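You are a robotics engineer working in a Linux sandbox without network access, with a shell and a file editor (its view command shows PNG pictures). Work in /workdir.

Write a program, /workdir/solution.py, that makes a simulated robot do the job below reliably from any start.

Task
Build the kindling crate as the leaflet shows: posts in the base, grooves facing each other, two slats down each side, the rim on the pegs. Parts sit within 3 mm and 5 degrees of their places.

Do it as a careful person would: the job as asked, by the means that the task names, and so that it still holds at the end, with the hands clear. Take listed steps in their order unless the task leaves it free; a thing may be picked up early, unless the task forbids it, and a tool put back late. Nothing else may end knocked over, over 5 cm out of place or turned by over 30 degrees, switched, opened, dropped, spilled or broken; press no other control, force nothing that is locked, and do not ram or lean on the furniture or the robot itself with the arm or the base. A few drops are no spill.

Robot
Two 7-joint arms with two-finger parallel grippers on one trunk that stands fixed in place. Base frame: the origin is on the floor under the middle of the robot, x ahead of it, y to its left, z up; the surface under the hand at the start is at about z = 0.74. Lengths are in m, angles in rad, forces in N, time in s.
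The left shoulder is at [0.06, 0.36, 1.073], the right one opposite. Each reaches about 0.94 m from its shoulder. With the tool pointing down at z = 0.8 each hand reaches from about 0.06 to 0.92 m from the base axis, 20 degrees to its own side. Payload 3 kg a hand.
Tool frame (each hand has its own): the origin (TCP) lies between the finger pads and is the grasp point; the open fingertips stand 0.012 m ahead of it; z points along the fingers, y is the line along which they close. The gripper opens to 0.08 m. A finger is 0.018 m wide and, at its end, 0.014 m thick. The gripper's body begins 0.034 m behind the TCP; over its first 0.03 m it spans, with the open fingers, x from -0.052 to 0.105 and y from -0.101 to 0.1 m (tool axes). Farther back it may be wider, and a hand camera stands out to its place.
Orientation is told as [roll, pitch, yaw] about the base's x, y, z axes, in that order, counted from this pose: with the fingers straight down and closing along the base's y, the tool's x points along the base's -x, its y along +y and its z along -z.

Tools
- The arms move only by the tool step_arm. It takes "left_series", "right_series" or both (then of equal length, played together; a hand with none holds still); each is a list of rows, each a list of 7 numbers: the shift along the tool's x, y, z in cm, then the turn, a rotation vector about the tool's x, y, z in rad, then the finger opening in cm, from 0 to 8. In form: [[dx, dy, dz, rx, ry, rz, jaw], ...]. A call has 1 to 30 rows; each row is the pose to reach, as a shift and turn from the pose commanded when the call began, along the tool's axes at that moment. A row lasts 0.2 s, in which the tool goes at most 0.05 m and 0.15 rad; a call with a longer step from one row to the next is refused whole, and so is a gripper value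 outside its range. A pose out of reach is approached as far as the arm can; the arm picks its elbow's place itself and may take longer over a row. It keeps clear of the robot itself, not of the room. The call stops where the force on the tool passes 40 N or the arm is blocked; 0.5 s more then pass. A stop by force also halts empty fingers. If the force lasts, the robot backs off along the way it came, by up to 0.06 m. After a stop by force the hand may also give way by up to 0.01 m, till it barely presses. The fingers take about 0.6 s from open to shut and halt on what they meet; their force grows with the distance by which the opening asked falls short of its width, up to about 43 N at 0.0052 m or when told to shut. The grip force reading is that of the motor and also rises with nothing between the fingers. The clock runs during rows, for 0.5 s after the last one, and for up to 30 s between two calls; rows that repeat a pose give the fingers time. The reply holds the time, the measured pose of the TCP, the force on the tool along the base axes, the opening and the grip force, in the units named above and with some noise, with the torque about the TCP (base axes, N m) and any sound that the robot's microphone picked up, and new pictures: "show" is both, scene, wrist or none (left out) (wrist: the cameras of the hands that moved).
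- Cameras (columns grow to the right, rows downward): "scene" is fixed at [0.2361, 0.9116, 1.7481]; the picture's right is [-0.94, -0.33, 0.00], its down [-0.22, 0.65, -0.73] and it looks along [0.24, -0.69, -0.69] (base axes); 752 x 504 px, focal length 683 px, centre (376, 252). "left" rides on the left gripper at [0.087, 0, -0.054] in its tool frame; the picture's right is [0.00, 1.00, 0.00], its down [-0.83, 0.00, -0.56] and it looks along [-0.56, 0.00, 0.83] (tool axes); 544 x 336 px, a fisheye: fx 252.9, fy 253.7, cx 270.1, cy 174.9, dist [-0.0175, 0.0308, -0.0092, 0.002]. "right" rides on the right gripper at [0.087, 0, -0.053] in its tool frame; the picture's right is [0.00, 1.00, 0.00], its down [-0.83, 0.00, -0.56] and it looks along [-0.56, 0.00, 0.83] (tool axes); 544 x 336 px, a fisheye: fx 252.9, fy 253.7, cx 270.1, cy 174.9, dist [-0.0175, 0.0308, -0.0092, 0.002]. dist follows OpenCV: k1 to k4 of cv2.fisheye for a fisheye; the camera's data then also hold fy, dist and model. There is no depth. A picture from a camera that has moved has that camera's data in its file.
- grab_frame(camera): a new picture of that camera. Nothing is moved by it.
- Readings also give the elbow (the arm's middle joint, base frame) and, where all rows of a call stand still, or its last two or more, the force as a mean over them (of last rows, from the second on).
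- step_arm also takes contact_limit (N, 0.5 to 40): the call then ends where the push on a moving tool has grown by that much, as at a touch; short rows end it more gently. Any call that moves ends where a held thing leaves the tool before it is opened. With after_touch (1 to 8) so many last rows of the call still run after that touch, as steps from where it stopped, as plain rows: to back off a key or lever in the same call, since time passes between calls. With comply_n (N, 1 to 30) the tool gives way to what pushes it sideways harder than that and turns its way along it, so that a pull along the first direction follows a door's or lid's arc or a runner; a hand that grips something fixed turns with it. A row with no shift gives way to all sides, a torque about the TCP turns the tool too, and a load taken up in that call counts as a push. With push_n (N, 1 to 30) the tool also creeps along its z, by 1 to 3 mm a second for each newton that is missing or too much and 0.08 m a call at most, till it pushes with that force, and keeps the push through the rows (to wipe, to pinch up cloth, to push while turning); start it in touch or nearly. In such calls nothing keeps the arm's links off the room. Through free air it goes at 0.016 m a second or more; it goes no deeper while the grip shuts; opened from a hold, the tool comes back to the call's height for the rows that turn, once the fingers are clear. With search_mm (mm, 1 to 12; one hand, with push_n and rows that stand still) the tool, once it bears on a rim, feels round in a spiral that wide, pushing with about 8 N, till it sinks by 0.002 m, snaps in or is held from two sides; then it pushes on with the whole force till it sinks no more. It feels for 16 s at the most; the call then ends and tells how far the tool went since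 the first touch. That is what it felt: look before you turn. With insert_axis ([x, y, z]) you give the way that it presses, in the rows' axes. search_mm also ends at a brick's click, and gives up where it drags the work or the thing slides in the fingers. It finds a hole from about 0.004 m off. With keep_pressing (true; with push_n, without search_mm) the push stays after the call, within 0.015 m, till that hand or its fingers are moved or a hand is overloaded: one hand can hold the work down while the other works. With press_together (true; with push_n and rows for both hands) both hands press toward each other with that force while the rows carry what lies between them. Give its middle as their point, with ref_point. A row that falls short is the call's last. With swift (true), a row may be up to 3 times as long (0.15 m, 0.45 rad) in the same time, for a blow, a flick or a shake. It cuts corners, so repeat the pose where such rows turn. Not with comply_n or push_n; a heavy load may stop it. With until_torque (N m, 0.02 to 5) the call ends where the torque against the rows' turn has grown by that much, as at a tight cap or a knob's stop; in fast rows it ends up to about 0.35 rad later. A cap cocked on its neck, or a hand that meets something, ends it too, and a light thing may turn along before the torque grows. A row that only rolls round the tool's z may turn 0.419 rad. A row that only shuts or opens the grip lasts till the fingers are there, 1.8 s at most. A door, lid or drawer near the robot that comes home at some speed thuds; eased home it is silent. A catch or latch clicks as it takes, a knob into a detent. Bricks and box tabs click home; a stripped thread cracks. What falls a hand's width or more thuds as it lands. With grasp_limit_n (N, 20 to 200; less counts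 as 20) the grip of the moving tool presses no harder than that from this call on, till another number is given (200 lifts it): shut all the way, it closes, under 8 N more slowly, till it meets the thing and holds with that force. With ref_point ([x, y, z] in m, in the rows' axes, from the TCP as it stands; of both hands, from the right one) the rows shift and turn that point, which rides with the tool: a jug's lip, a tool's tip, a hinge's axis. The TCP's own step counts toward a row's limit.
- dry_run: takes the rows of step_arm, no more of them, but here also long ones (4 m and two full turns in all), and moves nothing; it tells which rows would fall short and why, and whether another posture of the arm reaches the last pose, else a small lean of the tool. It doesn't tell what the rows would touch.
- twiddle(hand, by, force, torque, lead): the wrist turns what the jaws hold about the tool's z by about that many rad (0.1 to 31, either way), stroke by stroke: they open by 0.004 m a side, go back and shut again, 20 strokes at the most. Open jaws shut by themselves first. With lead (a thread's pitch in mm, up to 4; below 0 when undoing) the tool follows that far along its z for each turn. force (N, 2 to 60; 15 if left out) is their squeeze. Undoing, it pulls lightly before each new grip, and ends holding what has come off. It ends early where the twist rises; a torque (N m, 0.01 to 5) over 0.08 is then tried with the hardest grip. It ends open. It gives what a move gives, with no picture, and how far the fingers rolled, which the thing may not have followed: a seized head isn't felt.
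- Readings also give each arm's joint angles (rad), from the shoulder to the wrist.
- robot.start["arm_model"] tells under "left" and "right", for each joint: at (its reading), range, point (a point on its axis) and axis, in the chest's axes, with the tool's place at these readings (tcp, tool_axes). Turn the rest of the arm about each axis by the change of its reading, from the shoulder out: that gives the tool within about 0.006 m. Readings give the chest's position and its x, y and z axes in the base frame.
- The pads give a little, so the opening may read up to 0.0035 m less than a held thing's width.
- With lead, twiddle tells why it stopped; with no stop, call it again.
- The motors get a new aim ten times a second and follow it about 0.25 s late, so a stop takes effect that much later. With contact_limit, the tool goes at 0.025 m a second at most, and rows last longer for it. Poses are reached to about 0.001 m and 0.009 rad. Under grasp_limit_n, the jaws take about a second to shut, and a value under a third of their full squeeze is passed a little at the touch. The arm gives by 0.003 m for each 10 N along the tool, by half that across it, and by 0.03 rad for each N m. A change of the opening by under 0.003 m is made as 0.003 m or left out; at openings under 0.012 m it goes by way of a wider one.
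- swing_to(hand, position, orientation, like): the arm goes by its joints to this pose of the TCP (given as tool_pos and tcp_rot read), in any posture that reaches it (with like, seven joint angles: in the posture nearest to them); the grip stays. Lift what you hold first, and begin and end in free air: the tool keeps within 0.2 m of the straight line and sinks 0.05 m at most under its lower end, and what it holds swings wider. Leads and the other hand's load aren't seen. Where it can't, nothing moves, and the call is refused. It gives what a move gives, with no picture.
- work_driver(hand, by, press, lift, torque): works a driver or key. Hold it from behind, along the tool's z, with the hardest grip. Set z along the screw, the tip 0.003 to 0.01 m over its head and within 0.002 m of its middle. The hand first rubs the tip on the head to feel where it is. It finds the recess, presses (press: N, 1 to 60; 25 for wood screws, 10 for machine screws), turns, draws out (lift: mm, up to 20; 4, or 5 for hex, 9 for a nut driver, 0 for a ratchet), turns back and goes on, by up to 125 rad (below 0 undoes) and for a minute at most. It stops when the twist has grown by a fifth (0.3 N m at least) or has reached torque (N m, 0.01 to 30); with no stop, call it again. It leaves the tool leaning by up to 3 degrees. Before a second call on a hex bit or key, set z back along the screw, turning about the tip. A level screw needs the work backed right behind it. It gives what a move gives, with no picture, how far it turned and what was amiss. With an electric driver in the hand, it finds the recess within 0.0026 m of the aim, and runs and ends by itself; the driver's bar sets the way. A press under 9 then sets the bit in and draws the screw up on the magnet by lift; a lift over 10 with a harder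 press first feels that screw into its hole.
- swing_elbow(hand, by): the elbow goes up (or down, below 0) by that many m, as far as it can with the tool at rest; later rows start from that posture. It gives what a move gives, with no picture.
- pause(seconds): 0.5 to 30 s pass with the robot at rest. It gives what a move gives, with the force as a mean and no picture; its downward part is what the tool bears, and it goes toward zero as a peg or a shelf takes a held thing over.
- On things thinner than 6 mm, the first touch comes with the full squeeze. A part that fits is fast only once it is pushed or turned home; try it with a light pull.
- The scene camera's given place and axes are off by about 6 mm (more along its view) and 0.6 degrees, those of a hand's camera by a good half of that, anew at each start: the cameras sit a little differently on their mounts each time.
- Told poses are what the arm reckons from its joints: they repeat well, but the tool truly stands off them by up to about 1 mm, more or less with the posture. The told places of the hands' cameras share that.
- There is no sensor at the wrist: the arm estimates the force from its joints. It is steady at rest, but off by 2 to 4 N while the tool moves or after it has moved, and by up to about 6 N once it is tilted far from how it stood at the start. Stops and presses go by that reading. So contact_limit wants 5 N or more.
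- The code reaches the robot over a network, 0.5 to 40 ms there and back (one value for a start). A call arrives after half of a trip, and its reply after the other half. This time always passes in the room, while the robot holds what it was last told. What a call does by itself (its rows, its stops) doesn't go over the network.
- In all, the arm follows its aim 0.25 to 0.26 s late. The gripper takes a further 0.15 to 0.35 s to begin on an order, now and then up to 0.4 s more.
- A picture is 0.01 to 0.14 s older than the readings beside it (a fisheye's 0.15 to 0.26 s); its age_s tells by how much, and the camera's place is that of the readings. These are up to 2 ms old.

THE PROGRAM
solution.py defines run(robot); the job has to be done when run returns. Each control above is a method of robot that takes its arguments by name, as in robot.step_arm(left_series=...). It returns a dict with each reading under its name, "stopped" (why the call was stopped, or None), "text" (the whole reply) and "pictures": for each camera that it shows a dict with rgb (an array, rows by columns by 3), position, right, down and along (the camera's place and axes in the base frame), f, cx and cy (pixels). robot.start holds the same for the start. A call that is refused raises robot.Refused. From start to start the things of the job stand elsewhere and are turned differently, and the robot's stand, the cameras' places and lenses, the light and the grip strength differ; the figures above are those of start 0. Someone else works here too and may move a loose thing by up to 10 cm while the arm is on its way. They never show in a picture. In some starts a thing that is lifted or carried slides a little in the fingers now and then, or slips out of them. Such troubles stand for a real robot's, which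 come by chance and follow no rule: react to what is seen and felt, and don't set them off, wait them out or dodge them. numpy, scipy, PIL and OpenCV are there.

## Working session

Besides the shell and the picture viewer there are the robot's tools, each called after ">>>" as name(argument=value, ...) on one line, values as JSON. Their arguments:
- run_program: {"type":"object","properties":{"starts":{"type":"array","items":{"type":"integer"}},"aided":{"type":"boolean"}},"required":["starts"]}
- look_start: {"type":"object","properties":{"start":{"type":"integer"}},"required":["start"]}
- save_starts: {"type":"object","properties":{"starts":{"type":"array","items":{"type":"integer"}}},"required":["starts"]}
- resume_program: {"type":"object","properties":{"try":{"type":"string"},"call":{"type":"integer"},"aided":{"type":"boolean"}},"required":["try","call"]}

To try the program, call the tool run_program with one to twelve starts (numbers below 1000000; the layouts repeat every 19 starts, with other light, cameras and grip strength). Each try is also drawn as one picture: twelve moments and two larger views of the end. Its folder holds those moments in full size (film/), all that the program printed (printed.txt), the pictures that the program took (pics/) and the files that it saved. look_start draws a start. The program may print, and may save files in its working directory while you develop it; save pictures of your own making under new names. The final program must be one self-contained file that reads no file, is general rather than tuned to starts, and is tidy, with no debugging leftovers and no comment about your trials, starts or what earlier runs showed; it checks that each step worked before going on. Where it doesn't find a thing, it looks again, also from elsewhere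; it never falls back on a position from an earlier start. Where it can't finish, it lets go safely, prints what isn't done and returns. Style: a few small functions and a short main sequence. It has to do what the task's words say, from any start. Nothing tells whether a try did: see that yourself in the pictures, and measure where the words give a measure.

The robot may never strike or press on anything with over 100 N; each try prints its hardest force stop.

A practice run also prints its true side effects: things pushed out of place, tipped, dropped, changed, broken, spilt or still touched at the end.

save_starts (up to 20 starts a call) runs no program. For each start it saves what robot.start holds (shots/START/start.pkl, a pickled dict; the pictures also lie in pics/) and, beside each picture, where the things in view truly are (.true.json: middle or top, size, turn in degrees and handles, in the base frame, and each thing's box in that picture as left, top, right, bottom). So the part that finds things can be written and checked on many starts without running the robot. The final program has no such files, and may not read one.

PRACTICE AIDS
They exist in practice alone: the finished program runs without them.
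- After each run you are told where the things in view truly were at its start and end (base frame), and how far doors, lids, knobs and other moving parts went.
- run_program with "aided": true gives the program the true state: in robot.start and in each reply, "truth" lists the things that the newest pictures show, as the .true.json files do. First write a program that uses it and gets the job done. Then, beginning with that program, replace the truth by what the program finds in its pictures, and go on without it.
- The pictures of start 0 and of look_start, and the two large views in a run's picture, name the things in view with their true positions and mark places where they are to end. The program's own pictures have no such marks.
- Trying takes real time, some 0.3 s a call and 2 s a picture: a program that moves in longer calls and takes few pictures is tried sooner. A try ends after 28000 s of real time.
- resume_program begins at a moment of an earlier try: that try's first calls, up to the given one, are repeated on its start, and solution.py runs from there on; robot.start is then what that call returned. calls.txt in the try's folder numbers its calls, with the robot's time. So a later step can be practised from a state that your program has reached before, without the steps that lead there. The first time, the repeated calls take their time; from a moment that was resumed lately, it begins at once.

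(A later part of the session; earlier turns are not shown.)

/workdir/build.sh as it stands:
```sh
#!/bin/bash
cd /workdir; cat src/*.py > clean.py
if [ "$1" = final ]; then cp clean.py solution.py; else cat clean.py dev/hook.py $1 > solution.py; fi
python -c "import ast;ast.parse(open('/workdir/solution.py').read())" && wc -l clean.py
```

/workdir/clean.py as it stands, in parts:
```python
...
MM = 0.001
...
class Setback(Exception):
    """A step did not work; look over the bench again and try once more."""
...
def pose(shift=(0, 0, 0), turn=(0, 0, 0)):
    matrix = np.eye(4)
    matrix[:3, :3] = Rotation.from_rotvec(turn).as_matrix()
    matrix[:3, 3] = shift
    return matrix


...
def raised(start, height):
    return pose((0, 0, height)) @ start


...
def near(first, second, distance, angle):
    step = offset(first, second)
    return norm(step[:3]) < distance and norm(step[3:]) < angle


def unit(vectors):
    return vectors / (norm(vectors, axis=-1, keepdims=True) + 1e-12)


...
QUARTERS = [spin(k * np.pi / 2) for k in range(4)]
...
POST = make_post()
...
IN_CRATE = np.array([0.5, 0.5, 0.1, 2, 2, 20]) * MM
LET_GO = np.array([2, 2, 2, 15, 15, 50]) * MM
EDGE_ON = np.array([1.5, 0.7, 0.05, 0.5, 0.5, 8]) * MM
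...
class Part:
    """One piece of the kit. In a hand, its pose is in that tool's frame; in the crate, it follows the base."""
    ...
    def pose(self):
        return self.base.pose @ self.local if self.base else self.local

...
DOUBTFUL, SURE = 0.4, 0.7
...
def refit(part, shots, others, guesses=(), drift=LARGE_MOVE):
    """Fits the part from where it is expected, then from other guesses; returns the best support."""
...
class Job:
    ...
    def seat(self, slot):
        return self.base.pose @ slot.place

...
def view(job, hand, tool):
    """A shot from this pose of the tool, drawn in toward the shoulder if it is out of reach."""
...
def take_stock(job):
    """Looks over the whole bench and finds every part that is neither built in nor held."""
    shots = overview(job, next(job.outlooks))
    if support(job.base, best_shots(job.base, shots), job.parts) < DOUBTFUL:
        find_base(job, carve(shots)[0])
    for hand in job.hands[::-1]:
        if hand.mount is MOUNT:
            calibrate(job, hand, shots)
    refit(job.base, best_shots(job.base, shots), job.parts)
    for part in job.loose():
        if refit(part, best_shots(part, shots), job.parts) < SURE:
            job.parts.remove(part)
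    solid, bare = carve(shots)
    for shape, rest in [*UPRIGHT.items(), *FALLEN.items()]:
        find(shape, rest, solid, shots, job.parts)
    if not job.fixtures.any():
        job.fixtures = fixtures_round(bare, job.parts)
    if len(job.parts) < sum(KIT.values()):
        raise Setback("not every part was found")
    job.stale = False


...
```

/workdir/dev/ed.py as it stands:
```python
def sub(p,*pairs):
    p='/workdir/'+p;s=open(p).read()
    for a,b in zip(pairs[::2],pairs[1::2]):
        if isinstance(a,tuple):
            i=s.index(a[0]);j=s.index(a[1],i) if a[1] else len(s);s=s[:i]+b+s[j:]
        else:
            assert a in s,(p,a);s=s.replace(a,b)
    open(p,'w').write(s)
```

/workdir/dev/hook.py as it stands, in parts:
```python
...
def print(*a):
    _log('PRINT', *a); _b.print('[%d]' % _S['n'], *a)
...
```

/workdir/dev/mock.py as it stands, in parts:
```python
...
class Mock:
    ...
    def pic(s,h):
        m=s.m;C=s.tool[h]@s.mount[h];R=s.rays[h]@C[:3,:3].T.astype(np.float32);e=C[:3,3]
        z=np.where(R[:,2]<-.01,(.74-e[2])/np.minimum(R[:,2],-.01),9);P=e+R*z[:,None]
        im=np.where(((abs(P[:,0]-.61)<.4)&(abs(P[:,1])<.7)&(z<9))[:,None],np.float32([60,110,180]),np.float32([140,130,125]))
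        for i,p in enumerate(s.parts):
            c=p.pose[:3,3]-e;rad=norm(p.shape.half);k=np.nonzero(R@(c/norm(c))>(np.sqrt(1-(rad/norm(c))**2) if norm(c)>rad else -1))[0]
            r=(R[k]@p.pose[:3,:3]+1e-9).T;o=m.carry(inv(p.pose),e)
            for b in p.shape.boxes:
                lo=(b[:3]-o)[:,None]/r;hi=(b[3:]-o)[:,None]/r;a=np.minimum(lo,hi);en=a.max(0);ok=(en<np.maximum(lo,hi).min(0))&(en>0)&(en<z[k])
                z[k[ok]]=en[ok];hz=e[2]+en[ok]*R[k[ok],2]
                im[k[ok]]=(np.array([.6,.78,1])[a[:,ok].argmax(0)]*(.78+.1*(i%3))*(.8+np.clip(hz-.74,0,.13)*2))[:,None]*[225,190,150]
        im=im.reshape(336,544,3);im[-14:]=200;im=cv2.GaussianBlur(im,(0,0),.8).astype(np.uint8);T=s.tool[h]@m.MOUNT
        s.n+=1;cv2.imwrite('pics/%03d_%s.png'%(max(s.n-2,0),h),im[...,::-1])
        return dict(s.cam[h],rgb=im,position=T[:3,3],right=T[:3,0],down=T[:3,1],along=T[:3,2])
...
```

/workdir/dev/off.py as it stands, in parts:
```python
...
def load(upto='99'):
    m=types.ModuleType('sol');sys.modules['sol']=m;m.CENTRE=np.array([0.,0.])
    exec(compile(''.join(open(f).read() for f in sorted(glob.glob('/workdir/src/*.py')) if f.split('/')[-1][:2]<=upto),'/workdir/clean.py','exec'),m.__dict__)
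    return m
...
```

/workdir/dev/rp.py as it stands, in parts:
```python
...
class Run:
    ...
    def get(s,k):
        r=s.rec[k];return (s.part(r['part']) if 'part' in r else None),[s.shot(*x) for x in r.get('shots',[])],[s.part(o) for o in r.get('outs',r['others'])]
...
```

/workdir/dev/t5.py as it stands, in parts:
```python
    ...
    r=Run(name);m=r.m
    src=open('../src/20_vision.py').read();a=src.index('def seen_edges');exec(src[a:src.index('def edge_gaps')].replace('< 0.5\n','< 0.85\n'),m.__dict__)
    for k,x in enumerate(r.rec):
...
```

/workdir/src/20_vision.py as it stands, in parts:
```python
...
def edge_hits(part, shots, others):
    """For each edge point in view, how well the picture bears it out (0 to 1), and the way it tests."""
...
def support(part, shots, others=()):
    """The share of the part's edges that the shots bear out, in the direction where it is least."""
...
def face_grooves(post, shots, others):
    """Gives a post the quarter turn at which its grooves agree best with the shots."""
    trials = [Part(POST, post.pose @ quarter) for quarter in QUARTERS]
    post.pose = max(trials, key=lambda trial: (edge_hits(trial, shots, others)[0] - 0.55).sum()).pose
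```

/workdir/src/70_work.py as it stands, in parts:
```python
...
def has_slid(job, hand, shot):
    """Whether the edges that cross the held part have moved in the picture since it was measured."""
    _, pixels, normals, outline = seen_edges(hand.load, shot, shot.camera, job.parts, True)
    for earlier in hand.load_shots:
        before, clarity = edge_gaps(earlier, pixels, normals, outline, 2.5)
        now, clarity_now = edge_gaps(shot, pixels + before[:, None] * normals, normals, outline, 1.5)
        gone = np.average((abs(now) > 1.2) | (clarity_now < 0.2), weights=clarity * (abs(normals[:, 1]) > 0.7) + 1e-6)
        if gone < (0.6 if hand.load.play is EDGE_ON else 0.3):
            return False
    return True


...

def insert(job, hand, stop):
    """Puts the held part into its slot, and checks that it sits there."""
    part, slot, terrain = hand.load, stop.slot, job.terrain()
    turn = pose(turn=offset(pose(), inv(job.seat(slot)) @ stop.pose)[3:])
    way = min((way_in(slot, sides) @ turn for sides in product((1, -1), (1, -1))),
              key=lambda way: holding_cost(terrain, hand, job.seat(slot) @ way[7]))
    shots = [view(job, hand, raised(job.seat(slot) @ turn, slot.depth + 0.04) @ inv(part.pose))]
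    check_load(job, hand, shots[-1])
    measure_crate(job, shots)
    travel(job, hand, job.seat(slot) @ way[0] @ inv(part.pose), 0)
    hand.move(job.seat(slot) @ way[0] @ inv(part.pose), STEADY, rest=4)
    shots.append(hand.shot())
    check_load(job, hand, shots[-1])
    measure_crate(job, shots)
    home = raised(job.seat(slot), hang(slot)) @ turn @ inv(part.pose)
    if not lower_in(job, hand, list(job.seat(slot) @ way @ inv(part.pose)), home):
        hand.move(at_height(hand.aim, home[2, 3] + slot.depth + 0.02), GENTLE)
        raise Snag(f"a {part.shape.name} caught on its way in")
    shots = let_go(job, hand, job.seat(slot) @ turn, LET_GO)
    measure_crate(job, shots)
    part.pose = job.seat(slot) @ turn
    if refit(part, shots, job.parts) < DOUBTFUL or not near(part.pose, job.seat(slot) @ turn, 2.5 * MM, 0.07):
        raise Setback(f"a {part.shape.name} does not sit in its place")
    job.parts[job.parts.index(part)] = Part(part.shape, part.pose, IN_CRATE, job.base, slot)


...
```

View /workdir/view/b.png

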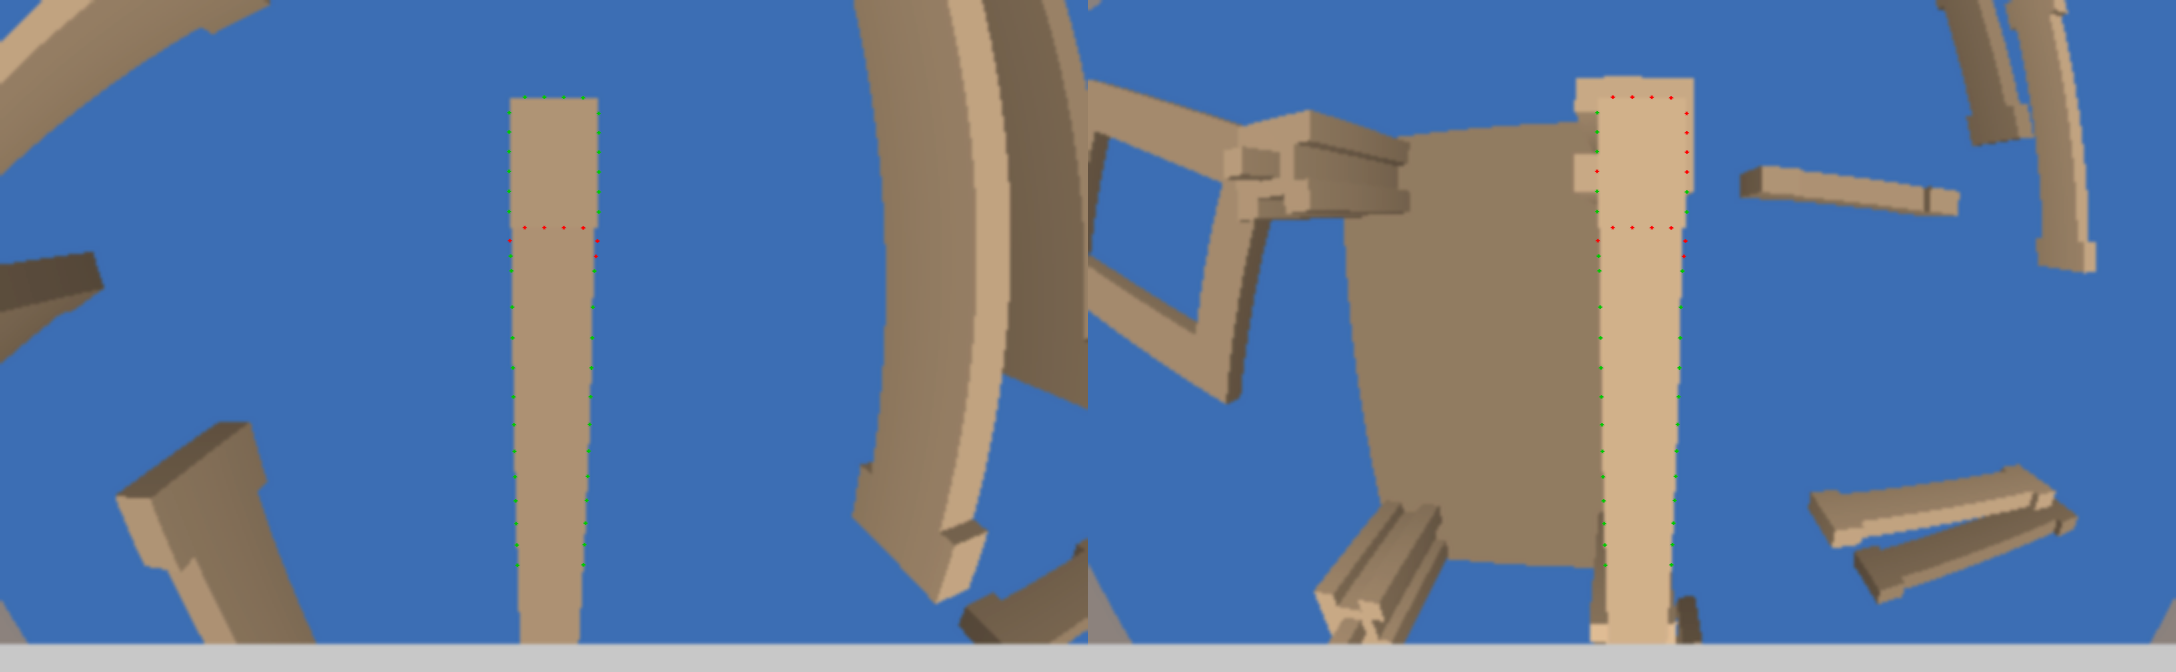

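```bash
cd /workdir && export OMP_NUM_THREADS=1 && python - <<'E'
import sys;sys.path.insert(0,'dev')
from ed import sub
sub('src/70_work.py',
"""        gone = np.average((abs(now) > 1.2) | (clarity_now < 0.2), weights=clarity * (abs(normals[:, 1]) > 0.7) + 1e-6)
        if gone < (0.6 if hand.load.play is EDGE_ON else 0.3):
""","""        weights = clarity * (abs(normals[:, 1]) > 0.7)
        gone = weights @ ((abs(now) > 1.2) | (clarity_now < 0.2)) / (weights.sum() + 0.5)
        if gone < (0.6 if hand.load.play is EDGE_ON else 0.3):
""",
"""    shots = [view(job, hand, raised(job.seat(slot) @ turn, slot.depth + 0.04) @ inv(part.pose))]
""","""    beside = pose((*0.035 * unit(slot.place[:2, 3]), slot.depth + 0.04))
    shots = [view(job, hand, job.base.pose @ beside @ slot.place @ turn @ inv(part.pose))]
""",
"""    part.pose = job.seat(slot) @ turn
    if refit(part, shots, job.parts) < DOUBTFUL or not near(part.pose, job.seat(slot) @ turn, 2.5 * MM, 0.07):
        raise Setback(f"a {part.shape.name} does not sit in its place")
    job.parts[job.parts.index(part)] = Part(part.shape, part.pose, IN_CRATE, job.base, slot)
""","""    job.parts.remove(part)
    if not adopt(job, slot, shots):
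        raise Setback(f"a {part.shape.name} does not sit in its place")
""",
"def insert(job",'''def adopt(job, slot, shots):
    """If the shots show a part sitting properly in the slot, counts it as built in."""
    part = Part(slot.shape, job.seat(slot), LET_GO, job.base, slot)
    if refit(part, shots, job.parts) < DOUBTFUL or not near(part.local, slot.place, 2.5 * MM, 0.07):
        return False
    part.play = IN_CRATE
    job.parts.append(part)
    return True


def insert(job''')
sub('src/20_vision.py',
"""    trials = [Part(POST, post.pose @ quarter) for quarter in QUARTERS]
    post.pose = max(trials, key=lambda trial: (edge_hits(trial, shots, others)[0] - 0.55).sum()).pose
""","""    scores = [(edge_hits(Part(POST, post.pose @ quarter), shots, others)[0] - 0.55).sum() for quarter in QUARTERS]
    post.pose = post.pose @ QUARTERS[np.argmax(scores)]
    return scores
""")
sub('dev/mock.py',"(.78+.1*(i%3))","(.6+.04*(i%3) if p.shape is m.POST else .82+.07*(i%3))")
E
cd dev; cat > g.py <<'E'
from rp import *
for name in sys.argv[1:]:
    r=Run(name);m=r.m
    for k,x in enumerate(r.rec):
        if x['kind']=='refit' and x['part'][0]=='post' and not x['part'][3]:
            p,shots,o=r.get(k);p.pose=x['out']
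            if m.support(p,shots,o)<.5: continue
            H=[m.edge_hits(m.Part(m.POST,p.pose@q),shots,o)[0] for q in m.QUARTERS]
            print(name,k,len(shots),'z%.3f'%p.pose[2,3],*[np.round([(h-t).sum()-(H[0]-t).sum() for h in H[1:]]) for t in(.55,.7,.8)])
E
python g.py 007_start0 007_start1 007_start6 mock0
```

```text
007_start0 2 5 z0.804 [ -71. -112.  -43.] [ -88. -138.  -53.] [-100. -156.  -59.]
007_start0 3 5 z0.802 [ -80. -154.  -75.] [ -97. -164.  -69.] [-108. -171.  -65.]
007_start0 4 5 z0.803 [ -81. -163.  -83.] [ -57. -152.  -96.] [ -41. -144. -104.]
007_start0 6 5 z0.803 [ -73. -183. -110.] [ -62. -197. -135.] [ -54. -206. -151.]
007_start0 16 1 z0.802 [-14. -40. -26.] [-16. -35. -19.] [-17. -31. -15.]
007_start0 17 2 z0.803 [-29. -62. -33.] [-31. -55. -24.] [-32. -51. -19.]
007_start0 37 2 z0.805 [-25. -57. -31.] [-25. -47. -21.] [-25. -41. -15.]
007_start0 38 1 z0.803 [-19. -30. -11.] [-26. -39. -13.] [-31. -45. -14.]
007_start0 39 2 z0.803 [-26. -54. -28.] [-34. -64. -30.] [-40. -70. -31.]
007_start0 59 2 z0.804 [-22. -49. -27.] [-30. -56. -26.] [-36. -61. -25.]
007_start0 60 1 z0.803 [ -9. -33. -24.] [-10. -28. -17.] [-11. -24. -13.]
007_start0 61 2 z0.803 [-25. -53. -28.] [-27. -46. -19.] [-28. -41. -14.]
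007_start0 81 2 z0.805 [-39. -67. -29.] [-35. -53. -18.] [-33. -44. -12.]
007_start0 82 1 z0.803 [-16. -31. -15.] [ -9. -22. -13.] [ -5. -17. -12.]
007_start0 83 2 z0.803 [-22. -53. -31.] [-13. -43. -30.] [ -8. -37. -29.]
007_start0 103 2 z0.805 [-23. -41. -19.] [-15. -32. -19.] [ -9. -27. -19.]
007_start1 2 5 z0.802 [ -68. -180. -113.] [ -85. -166.  -82.] [ -96. -157.  -62.]
007_start1 3 5 z0.802 [ -76. -158.  -83.] [ -61. -130.  -70.] [ -52. -112.  -61.]
007_start1 4 5 z0.803 [ -70. -121.  -51.] [ -78. -141.  -63.] [ -83. -155.  -71.]
007_start1 5 5 z0.803 [-33. -41.  -8.] [-48. -57. -10.] [-57. -68. -11.]
007_start1 15 1 z0.802 [-12. -45. -33.] [-11. -51. -40.] [-10. -55. -45.]
007_start1 16 2 z0.801 [-26. -67. -41.] [-24. -74. -50.] [-23. -79. -56.]
007_start1 36 2 z0.804 [-21. -67. -46.] [-24. -79. -56.] [-26. -88. -62.]
007_start1 37 1 z0.802 [-25. -37. -11.] [-33. -46. -13.] [-38. -52. -14.]
007_start1 38 2 z0.802 [-34. -62. -27.] [-43. -72. -29.] [-49. -79. -30.]
007_start1 58 2 z0.804 [-23. -58. -35.] [-33. -66. -33.] [-40. -71. -31.]
007_start1 59 1 z0.803 [-20. -32. -12.] [-13. -23. -11.] [ -8. -17. -10.]
007_start1 60 2 z0.802 [-20. -48. -27.] [-11. -37. -26.] [ -5. -30. -25.]
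007_start1 80 2 z0.804 [-28. -62. -32.] [-18. -55. -35.] [-11. -50. -37.]
007_start1 81 1 z0.803 [ -9. -35. -26.] [-11. -29. -18.] [-12. -25. -14.]
007_start1 82 2 z0.802 [-22. -54. -32.] [-23. -46. -23.] [-24. -41. -17.]
007_start1 102 2 z0.804 [-37. -57. -20.] [-34. -45. -11.] [-33. -37.  -4.]
007_start6 2 5 z0.802 [ -76. -177. -100.] [-103. -180.  -77.] [-121. -183.  -61.]
007_start6 3 5 z0.803 [-39. -57. -19.] [-29. -48. -19.] [-23. -42. -19.]
007_start6 4 5 z0.802 [-21. -69. -46.] [-33. -91. -57.] [ -40. -106.  -64.]
007_start6 5 5 z0.802 [ -67. -100.  -32.] [-61. -89. -28.] [-56. -82. -26.]
007_start6 15 1 z0.801 [-19. -30. -11.] [-26. -38. -13.] [-30. -44. -14.]
007_start6 16 2 z0.802 [-22. -45. -22.] [-30. -56. -23.] [-36. -62. -24.]
007_start6 36 2 z0.804 [-16. -51. -35.] [-26. -60. -33.] [-33. -65. -32.]
007_start6 37 1 z0.802 [-22. -30.  -8.] [-29. -39.  -9.] [-34. -44. -10.]
007_start6 38 2 z0.802 [-29. -48. -18.] [-38. -58. -20.] [-44. -65. -21.]
007_start6 58 2 z0.804 [-19. -53. -33.] [-29. -61. -32.] [-36. -67. -31.]
007_start6 59 1 z0.803 [-11. -38. -27.] [ -9. -43. -34.] [ -8. -47. -39.]
007_start6 60 2 z0.802 [-21. -57. -35.] [-20. -65. -44.] [-19. -69. -50.]
007_start6 80 2 z0.805 [-33. -75. -42.] [-35. -88. -52.] [-37. -96. -59.]
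007_start6 81 1 z0.803 [-11. -21. -10.] [ -9. -18.  -9.] [ -8. -17.  -9.]
007_start6 82 2 z0.802 [-23. -43. -20.] [-21. -43. -21.] [-20. -42. -22.]
007_start6 102 2 z0.804 [-18. -36. -18.] [-17. -44. -27.] [-16. -49. -32.]
mock0 2 5 z0.803 [-141. -203.  -62.] [-163. -214.  -52.] [-177. -221.  -45.]
mock0 3 5 z0.803 [ -44. -142.  -98.] [ -24. -125. -102.] [ -10. -115. -104.]
mock0 4 5 z0.803 [ -82. -127.  -45.] [-102. -153.  -52.] [-115. -171.  -56.]
mock0 5 5 z0.803 [ -46. -174. -128.] [ -37. -190. -153.] [ -30. -201. -171.]
mock0 15 1 z0.803 [-19. -36. -16.] [-19. -26.  -7.] [-18. -19.  -1.]
mock0 16 2 z0.803 [-39. -64. -25.] [-38. -52. -14.] [-38. -44.  -7.]
mock0 23 2 z0.804 [-62. -92. -30.] [-61. -74. -13.] [-61. -62.  -1.]
mock0 24 1 z0.803 [-44. -63. -19.] [-53. -72. -19.] [-60. -78. -18.]
mock0 25 2 z0.803 [-57. -95. -38.] [ -68. -105.  -37.] [ -75. -112.  -37.]
mock0 32 2 z0.805 [ -87. -154.  -67.] [-105. -171.  -67.] [-117. -183.  -67.]
mock0 33 1 z0.803 [-20. -39. -19.] [-19. -29.  -9.] [-19. -22.  -3.]
mock0 34 2 z0.803 [-40. -64. -25.] [-39. -53. -14.] [-38. -45.  -7.]
mock0 41 2 z0.804 [ -1. -38. -37.] [-15. -47. -32.] [-24. -53. -29.]
mock0 44 5 z0.803 [ -6. -38. -32.] [ -1. -36. -35.] [  3. -34. -37.]
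mock0 45 5 z0.805 [ -39. -105.  -66.] [ -34. -102.  -67.] [-31. -99. -68.]
mock0 54 5 z0.803 [ -5. -37. -32.] [ -1. -36. -35.] [  3. -34. -37.]
mock0 85 5 z0.803 [-39. -75. -37.] [-42. -83. -41.] [-45. -88. -43.]
mock0 117 5 z0.802 [-44. -63. -19.] [-52. -71. -19.] [-58. -77. -19.]
mock0 159 5 z0.803 [ -5. -37. -32.] [ -0. -35. -35.] [  3. -34. -37.]
mock0 192 5 z0.803 [-39. -76. -37.] [-43. -84. -41.] [-46. -89. -43.]
```

```bash
cd /workdir && export OMP_NUM_THREADS=1 && sed -i '/^    return scores$/d' src/20_vision.py && ./build.sh; (timeout 560 python dev/mock.py 0 3 > /tmp/m0.txt 2>&1 & timeout 560 python dev/mock.py 8 6 > /tmp/m8.txt 2>&1; wait); cat /tmp/m0.txt /tmp/m8.txt
```

```text
1296 clean.py
calls 444 pics 123 real 48 cpu 47 seated 13
== start 0  score 13
calls 444 pics 119 real 40 cpu 40 seated 13
== start 3  score 13
[423] Trying again: no part that is needed can be gripped.
[442] Trying again: no part that is needed can be gripped.
[463] Trying again: no part that is needed can be gripped.
[483] Trying again: no part that is needed can be gripped.
[502] Trying again: no part that is needed can be gripped.
[523] Trying again: no part that is needed can be gripped.
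calls 526 pics 155 real 117 cpu 117 seated 11
== start 8  score 11
[129] Trying again: a post is not where it was.
[150] Trying again: a post is not where it was.
calls 484 pics 137 real 52 cpu 52 seated 13
== start 6  score 13
```

>>> run_program(starts=[0,3,6,1], aided=true)

```text
start 0: the program ran to its end; ended at 344 s after 159 calls; force stops 0; side effects: kc post3 is still touched; picture: runs/011_start0/film.png
truly, at the start (base frame, m): crate base middle [0.518, -0.1, 0.749], turned 4.0 degrees; grooved post middle [0.578, 0.062, 0.803], turned 63.0 degrees; grooved post middle [0.508, 0.271, 0.803], turned -61.0 degrees; grooved post middle [0.507, 0.102, 0.803], turned -118.0 degrees; grooved post middle [0.393, 0.377, 0.803], turned 55.0 degrees; long slat middle [0.374, -0.399, 0.762], turned 70.0 degrees; long slat middle [0.766, -0.315, 0.762], turned -147.0 degrees; long slat middle [0.74, -0.006, 0.762], turned 91.0 degrees; long slat middle [0.594, -0.304, 0.762], turned -98.0 degrees; short slat middle [0.413, -0.243, 0.762], turned -21.0 degrees; short slat middle [0.776, -0.193, 0.762], turned 84.0 degrees; short slat middle [0.486, -0.324, 0.762], turned -146.0 degrees; short slat middle [0.618, -0.476, 0.762], turned -54.0 degrees; crate rim middle [0.699, 0.269, 0.748], turned -143.0 degrees
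truly, at the end (base frame, m): crate base middle [0.518, -0.101, 0.749], turned 4.0 degrees; grooved post middle [0.414, -0.043, 0.805], turned -86.0 degrees; grooved post middle [0.508, 0.271, 0.803], turned -61.0 degrees; grooved post middle [0.391, 0.587, 1.066], turned -11.0 degrees; grooved post middle [0.393, 0.377, 0.803], turned 55.0 degrees; long slat middle [0.374, -0.399, 0.762], turned 70.0 degrees; long slat middle [0.766, -0.315, 0.762], turned -147.0 degrees; long slat middle [0.74, -0.006, 0.762], turned 91.0 degrees; long slat middle [0.594, -0.304, 0.762], turned -98.0 degrees; short slat middle [0.413, -0.243, 0.762], turned -21.0 degrees; short slat middle [0.776, -0.193, 0.762], turned 84.0 degrees; short slat middle [0.486, -0.324, 0.762], turned -146.0 degrees; short slat middle [0.618, -0.476, 0.762], turned -54.0 degrees; crate rim middle [0.699, 0.269, 0.748], turned -143.0 degrees
[90] Trying again: a post slid in the fingers.
[105] Trying again: a post caught on its way in.
[116] Trying again: the left hand did not get where it was sent.
[118] Trying again: the left hand did not get where it was sent.
[153] Trying again: the left hand did not get where it was sent.
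[155] Trying again: the left hand did not get where it was sent.
calls 159 pics 43 real 590 cpu 12 seated 1

start 3: the program ran to its end; ended at 733 s after 340 calls; force stops 0; side effects: none; picture: runs/011_start3/film.png
truly, at the start (base frame, m): crate base middle [0.65, -0.059, 0.749], turned 148.0 degrees; grooved post middle [0.455, 0.101, 0.803], turned 75.0 degrees; grooved post middle [0.401, -0.068, 0.803], turned 85.0 degrees; grooved post middle [0.434, 0.368, 0.803], turned 81.0 degrees; grooved post middle [0.358, 0.223, 0.803], turned 93.0 degrees; long slat middle [0.323, -0.159, 0.762], turned -91.0 degrees; long slat middle [0.537, -0.358, 0.762], turned -111.0 degrees; long slat middle [0.459, -0.2, 0.762], turned 88.0 degrees; long slat middle [0.611, -0.42, 0.762], turned 93.0 degrees; short slat middle [0.918, -0.307, 0.762], turned 17.0 degrees; short slat middle [0.687, -0.285, 0.762], turned -94.0 degrees; short slat middle [0.785, -0.297, 0.762], turned -6.0 degrees; short slat middle [0.843, -0.411, 0.762], turned -71.0 degrees; crate rim middle [0.672, 0.248, 0.748], turned -88.0 degrees; leaflet middle [0.969, -0.05, 0.873], turned -90.0 degrees
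truly, at the end (base frame, m): crate base middle [0.65, -0.06, 0.749], turned 148.0 degrees; grooved post middle [0.531, -0.061, 0.805], turned -31.0 degrees; grooved post middle [0.6, 0.048, 0.805], turned -122.0 degrees; grooved post middle [0.769, -0.058, 0.805], turned 149.0 degrees; grooved post middle [0.701, -0.168, 0.805], turned 57.0 degrees; long slat middle [0.616, -0.115, 0.78], turned 148.0 degrees; long slat middle [0.537, -0.358, 0.762], turned -111.0 degrees; long slat middle [0.459, -0.2, 0.762], turned 88.0 degrees; long slat middle [0.685, -0.005, 0.78], turned -32.0 degrees; short slat middle [0.918, -0.307, 0.762], turned 17.0 degrees; short slat middle [0.687, -0.285, 0.762], turned -94.0 degrees; short slat middle [0.785, -0.297, 0.762], turned -6.0 degrees; short slat middle [0.843, -0.411, 0.762], turned -71.0 degrees; crate rim middle [0.672, 0.248, 0.748], turned -88.0 degrees
[121] Trying again: a post caught on its way in.
[207] Trying again: a long slat does not sit in its place.
[225] Trying again: not every part was found.
[246] Trying again: not every part was found.
[266] Trying again: not every part was found.
[285] Trying again: not every part was found.
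[337] Trying again: a long slat does not sit in its place.
calls 340 pics 104 real 1116 cpu 45 seated 4

start 6: the program ran to its end; ended at 362 s after 163 calls; force stops 0; side effects: kc post1 on the floor; picture: runs/011_start6/film.png
truly, at the start (base frame, m): crate base middle [0.561, -0.05, 0.749], turned -90.0 degrees; grooved post middle [0.502, 0.294, 0.803], turned 26.0 degrees; grooved post middle [0.387, 0.115, 0.803], turned 165.0 degrees; grooved post middle [0.349, 0.389, 0.803], turned -62.0 degrees; grooved post middle [0.431, 0.285, 0.803], turned -74.0 degrees; long slat middle [0.496, -0.322, 0.762], turned -68.0 degrees; long slat middle [0.406, -0.317, 0.762], turned -76.0 degrees; long slat middle [0.378, -0.096, 0.762], turned 101.0 degrees; long slat middle [0.588, -0.468, 0.762], turned -71.0 degrees; short slat middle [0.767, -0.072, 0.762], turned 1.0 degrees; short slat middle [0.723, -0.03, 0.762], turned 4.0 degrees; short slat middle [0.659, -0.273, 0.762], turned -80.0 degrees; short slat middle [0.818, -0.333, 0.762], turned -163.0 degrees; crate rim middle [0.681, 0.305, 0.748], turned -119.0 degrees
truly, at the end (base frame, m): crate base middle [0.561, -0.05, 0.749], turned -90.0 degrees; grooved post middle [0.471, 0.668, 0.787], turned -52.0 degrees; grooved post middle [0.505, 0.159, 0.803], turned -87.0 degrees; grooved post middle [0.349, 0.389, 0.803], turned -62.0 degrees; grooved post middle [0.431, 0.285, 0.803], turned -74.0 degrees; long slat middle [0.496, -0.322, 0.762], turned -68.0 degrees; long slat middle [0.406, -0.317, 0.762], turned -76.0 degrees; long slat middle [0.378, -0.096, 0.762], turned 101.0 degrees; long slat middle [0.588, -0.468, 0.762], turned -71.0 degrees; short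 slat middle [0.767, -0.072, 0.762], turned 1.0 degrees; short slat middle [0.723, -0.03, 0.762], turned 4.0 degrees; short slat middle [0.659, -0.273, 0.762], turned -80.0 degrees; short slat middle [0.818, -0.333, 0.762], turned -163.0 degrees; crate rim middle [0.681, 0.305, 0.748], turned -119.0 degrees
[54] Trying again: the left hand did not get where it was sent.
[84] Trying again: a post slid in the fingers.
[96] Trying again: the left hand did not get where it was sent.
[98] Trying again: the left hand did not get where it was sent.
[121] Trying again: the left hand did not get where it was sent.
[160] Trying again: a post slid in the fingers.
[163] Traceback (most recent call last):
  File "solution.py", line 1379, in run
    try: _run(_Robot(robot))
         ~~~~^^^^^^^^^^^^^^^
  File "solution.py", line 1296, in run
    travel(job, hand, hand.home, 0)
    ~~~~~~^^^^^^^^^^^^^^^^^^^^^^^^^
  File "solution.py", line 922, in travel
    if not hand.follow([row for leg in pairwise(bends) for row in hand.arc(*leg)] + bends[-1:] * rest):
           ~~~~~~~~~~~^^^^^^^^^^^^^^^^^^^^^^^^^^^^^^^^^^^^^^^^^^^^^^^^^^^^^^^^^^^^^^^^^^^^^^^^^^^^^^^^
  File "solution.py", line 688, in follow
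    raise Setback(f"the {self.name} hand did not get where it was sent")
<run_path>.Setback: the left hand did not get where it was sent

calls 163 pics 54 real 556 cpu 20 seated 0

start 1: the program ran to its end; ended at 289 s after 134 calls; force stops 0; side effects: none; picture: runs/011_start1/film.png
truly, at the start (base frame, m): crate base middle [0.409, -0.023, 0.749], turned -1.0 degrees; grooved post middle [0.617, 0.056, 0.803], turned 146.0 degrees; grooved post middle [0.384, 0.139, 0.803], turned 143.0 degrees; grooved post middle [0.401, 0.368, 0.803], turned 82.0 degrees; grooved post middle [0.524, 0.306, 0.803], turned 46.0 degrees; long slat middle [0.461, -0.314, 0.762], turned 93.0 degrees; long slat middle [0.753, -0.184, 0.762], turned 170.0 degrees; long slat middle [0.626, -0.263, 0.762], turned -94.0 degrees; long slat middle [0.533, -0.333, 0.762], turned 89.0 degrees; short slat middle [0.757, -0.273, 0.762], turned 61.0 degrees; short slat middle [0.764, -0.136, 0.762], turned 3.0 degrees; short slat middle [0.629, -0.026, 0.762], turned -156.0 degrees; short slat middle [0.757, -0.417, 0.762], turned 4.0 degrees; crate rim middle [0.722, 0.235, 0.748], turned 174.0 degrees
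truly, at the end (base frame, m): crate base middle [0.409, -0.023, 0.749], turned -1.0 degrees; grooved post middle [0.617, 0.056, 0.803], turned 146.0 degrees; grooved post middle [0.237, 0.058, 0.763], turned -100.0 degrees; grooved post middle [0.401, 0.368, 0.803], turned 82.0 degrees; grooved post middle [0.524, 0.306, 0.803], turned 46.0 degrees; long slat middle [0.461, -0.314, 0.762], turned 93.0 degrees; long slat middle [0.753, -0.184, 0.762], turned 170.0 degrees; long slat middle [0.626, -0.263, 0.762], turned -94.0 degrees; long slat middle [0.533, -0.333, 0.762], turned 89.0 degrees; short slat middle [0.757, -0.273, 0.762], turned 61.0 degrees; short slat middle [0.764, -0.136, 0.762], turned 3.0 degrees; short slat middle [0.629, -0.026, 0.762], turned -156.0 degrees; short slat middle [0.757, -0.417, 0.762], turned 4.0 degrees; crate rim middle [0.722, 0.235, 0.748], turned 174.0 degrees
[62] Trying again: a post slid in the fingers.
[75] Trying again: a post caught on its way in.
[87] Trying again: a post caught on its way in.
[95] Trying again: a post slid in the fingers.
[113] Trying again: a post does not sit in its place.
[132] Trying again: not every part was found.
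calls 134 pics 41 real 453 cpu 15 seated 0
```

```bash
cd /workdir && sed -n '17,200p' runs/011_start0/log.txt | cut -c1-230 | grep -v "^\[[0-9]* [0-9]*s\]     "
```

```text
[42 88s] PICK post (0.5781 0.0605 0.8026 | 0.0 -0.1 62.4) left cost 4.1 grasp (-0.0000 0.0000 0.0330 | 0.0 -0.0 -90.0)
[45 100s]   refit#15 post  [17] sup 0.84 [ 0.7 -0.6 -0.4  0.5  2.5  7.2]
[48 103s]   refit#16 post  [17, 18] sup 0.89 [-0.1  0.4  0.5 -2.5 -0.8  0.7]
[50 106s]    guarded 10 pos [0.5796, 0.0612, 0.8356] F [-1.2, -2.1, 0.6] w 0.0499
[51 108s]   gripped w 0.0355 F 42.8
[52 108s]   refit#17 post held [19] sup 0.83 [-0.1 -0.2 -0.6  2.5  0.5  3.2]
[53 110s] INSERT post [-100.   65.   56.] left polar [-0.85  0.54  0.84  0.   -0.   -1.43]
[56 118s]   slid#18 False [19, 20] 39 [0.59 1.32 2.36]
[56 118s]   crate#19 [20] hits 1.00/95 [-0.7 -1.9  0.2  0.1 -0.3  2. ]
[59 123s]   slid#20 False [19, 21] 39 [0.59 0.96 2.29]
[59 123s]   crate#21 [20, 21] hits 1.00/187 [ 0.1 -0.1  0.3 -0.7 -0.9 -1.5]
[60 127s]    guarded 20 pos [0.4308, -0.0477, 0.8525] F [-0.1, -2.1, -3.0] w 0.0355
[61 132s]    guarded 20 pos [0.4137, -0.0432, 0.8522] F [2.8, -2.4, -2.0] w 0.0355
[62 135s]    guarded 12 pos [0.4124, -0.0441, 0.8456] F [-0.1, -2.7, -1.3] w 0.0355
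[63 135s]    guarded 1 pos [0.4123, -0.0441, 0.8428] F [0.3, -1.8, 0.7] w 0.0355
[64 137s]    guarded 4 pos [0.4127, -0.0439, 0.8379] F [0.4, -0.8, -1.0] w 0.0355
[70 144s]   crate#22 [22, 23] hits 0.97/156 [ 0.8 -0.1 -0.1 -0.1 -0.4  1.4]
[70 144s]   refit#23 post  [22, 23] sup 0.87 [-0.2  0.1 -0.1  1.  -5.2 -0.8]
[70 144s] PICK post (0.5064 0.1009 0.8026 | -0.1 -0.2 -118.1) left cost 4.1 grasp (-0.0000 0.0000 0.0330 | 0.0 -0.0 0.0)
[72 148s]   refit#24 post  [24] sup 0.93 [-0.6 -0.5  0.2  1.2 -1.8 -4.8]
[75 151s]   refit#25 post  [24, 25] sup 0.94 [ 0.6  0.1  0.7 -1.3  1.7  4.1]
[77 154s]    guarded 10 pos [0.5066, 0.1012, 0.8358] F [-0.7, -0.7, 0.2] w 0.0495
[78 156s]   gripped w 0.0355 F 43.1
[79 156s]   refit#26 post held [26] sup 0.69 [-0.  -0.1  0.   3.1  1.5  0.3]
[80 157s] INSERT post [100.  65.  56.] left polar [-0.62  0.68  0.84 -0.   -0.   -1.67]
[83 163s]   slid#27 True [26, 27] 32 [1.19 1.65 1.74]
[90 178s]   refit#28 post held [29] sup 0.29 [  -6.7    0.     9.2   -0.1 -181.6    0. ]
[90 178s]   INSPECT [ -2.4  -0.1   7.1  -0.7 -39.1   0.2]
[90 178s] PRINT Trying again: a post slid in the fingers.
[91 180s] INSERT post [100.  65.  56.] left polar [-0.62  0.68  0.85  0.02 -0.03 -1.67]
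[96 194s]   slid#29 False [28, 30] 23 [0.66 0.99 3.46]
[96 194s]   crate#30 [30] hits 0.98/125 [ 0.4  0.1 -0.1  0.5 -0.5  1.3] [-0. -0.  0.]
[99 199s]   slid#31 False [28, 31] 26 [0.32 0.75 2.57]
[99 199s]   crate#32 [30, 31] hits 0.98/203 [-0.5 -0.2  0.1 -0.6 -0.5 -0.4] [ 0.  0. -0.]
[100 204s]    guarded 20 pos [0.6084, -0.05, 0.8596] F [-1.7, -1.0, -0.1] w 0.0355
[101 208s]    guarded 20 pos [0.6126, -0.0311, 0.8591] F [0.2, -1.4, -0.7] w 0.0355
[102 211s]    guarded 12 pos [0.6132, -0.0298, 0.8535] F [0.7, 0.2, -0.7] w 0.0355
[103 212s]    guarded 1 pos [0.6133, -0.03, 0.8534] F [-0.5, 1.4, 5.4] w 0.0355
[104 213s] STOPPED stopped in row 4 (left hand): the force on the tool changed by as much as was asked; the commanded pose now lies on the row's line, as far along as the tool got
[104 213s]    guarded 4 pos [0.614, -0.0303, 0.8535] F [-0.4, 0.5, 0.2] w 0.0355
[105 215s] PRINT Trying again: a post caught on its way in.
[106 217s] INSERT post [100.  65.  56.] left polar [-0.62  0.68  0.85  0.02 -0.04 -1.67]
[108 220s]   slid#33 False [28, 32] 26 [0.64 1.33 5.1 ]
[108 220s]   crate#34 [32] hits 1.00/115 [ 0.3  0.3 -0.4  0.4 -0.3 -0.6] [-0.  0.  0.]
[111 224s]   slid#35 False [28, 33] 26 [0.38 1.04 2.78]
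[111 224s]   crate#36 [32, 33] hits 0.99/191 [-0.3 -0.5  0.1 -0.8 -0.2 -0.1] [-0.  0. -0.]
[112 229s]    guarded 20 pos [0.6081, -0.05, 0.8599] F [-0.6, 0.1, -0.2] w 0.0355
[113 234s]    guarded 20 pos [0.6129, -0.0307, 0.859] F [-1.0, -0.5, -0.8] w 0.0355
[114 236s]    guarded 12 pos [0.6138, -0.0302, 0.8537] F [0.5, -1.7, -1.5] w 0.0355
[115 237s]    guarded 1 pos [0.614, -0.0304, 0.8536] F [-1.0, -1.0, 4.2] w 0.0355
[116 238s]    guarded 4 pos [0.6142, -0.0307, 0.8535] F [-4.0, 2.0, 13.1] w 0.0355
[116 238s] PRINT Trying again: the left hand did not get where it was sent.
[117 240s] TAKE STOCK from shot 34
[118 245s] PRINT Trying again: the left hand did not get where it was sent.
[119 247s] TAKE STOCK from shot 34
[139 290s] INSERT post [-100.  -65.   56.] left polar [-0.98  0.64  0.85 -0.03  0.03  1.83]
[145 310s]   slid#52 False [28, 42] 26 [0.64 1.03 1.44]
[145 310s]   crate#53 [42] hits 0.89/253 [ 0.3 -2.2 -0.1 -1.8  1.5 -0.3] [ 0.1  0.4 -5.1]
[148 315s]   slid#54 False [28, 43] 28 [0.26 0.69 1.42]
[148 315s]   crate#55 [42, 43] hits 0.89/507 [ 0.3  0.3  0.2 -2.   1.5 -0.5] [ 0.   0.2 -3.8]
[149 320s]    guarded 20 pos [0.4276, -0.1535, 0.8599] F [1.3, -0.8, -0.5] w 0.0355
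[150 324s]    guarded 20 pos [0.423, -0.1725, 0.8592] F [0.2, 0.0, 0.2] w 0.0355
[151 327s]    guarded 12 pos [0.4232, -0.1735, 0.8535] F [1.0, -0.7, -2.3] w 0.0355
[152 328s]    guarded 1 pos [0.4233, -0.1738, 0.8534] F [2.1, 1.1, 4.1] w 0.0355
[153 329s]    guarded 4 pos [0.4237, -0.1739, 0.8533] F [-0.3, 1.4, 10.9] w 0.0355
[153 329s] PRINT Trying again: the left hand did not get where it was sent.
[154 331s] TAKE STOCK from shot 44
[155 336s] PRINT Trying again: the left hand did not get where it was sent.
```

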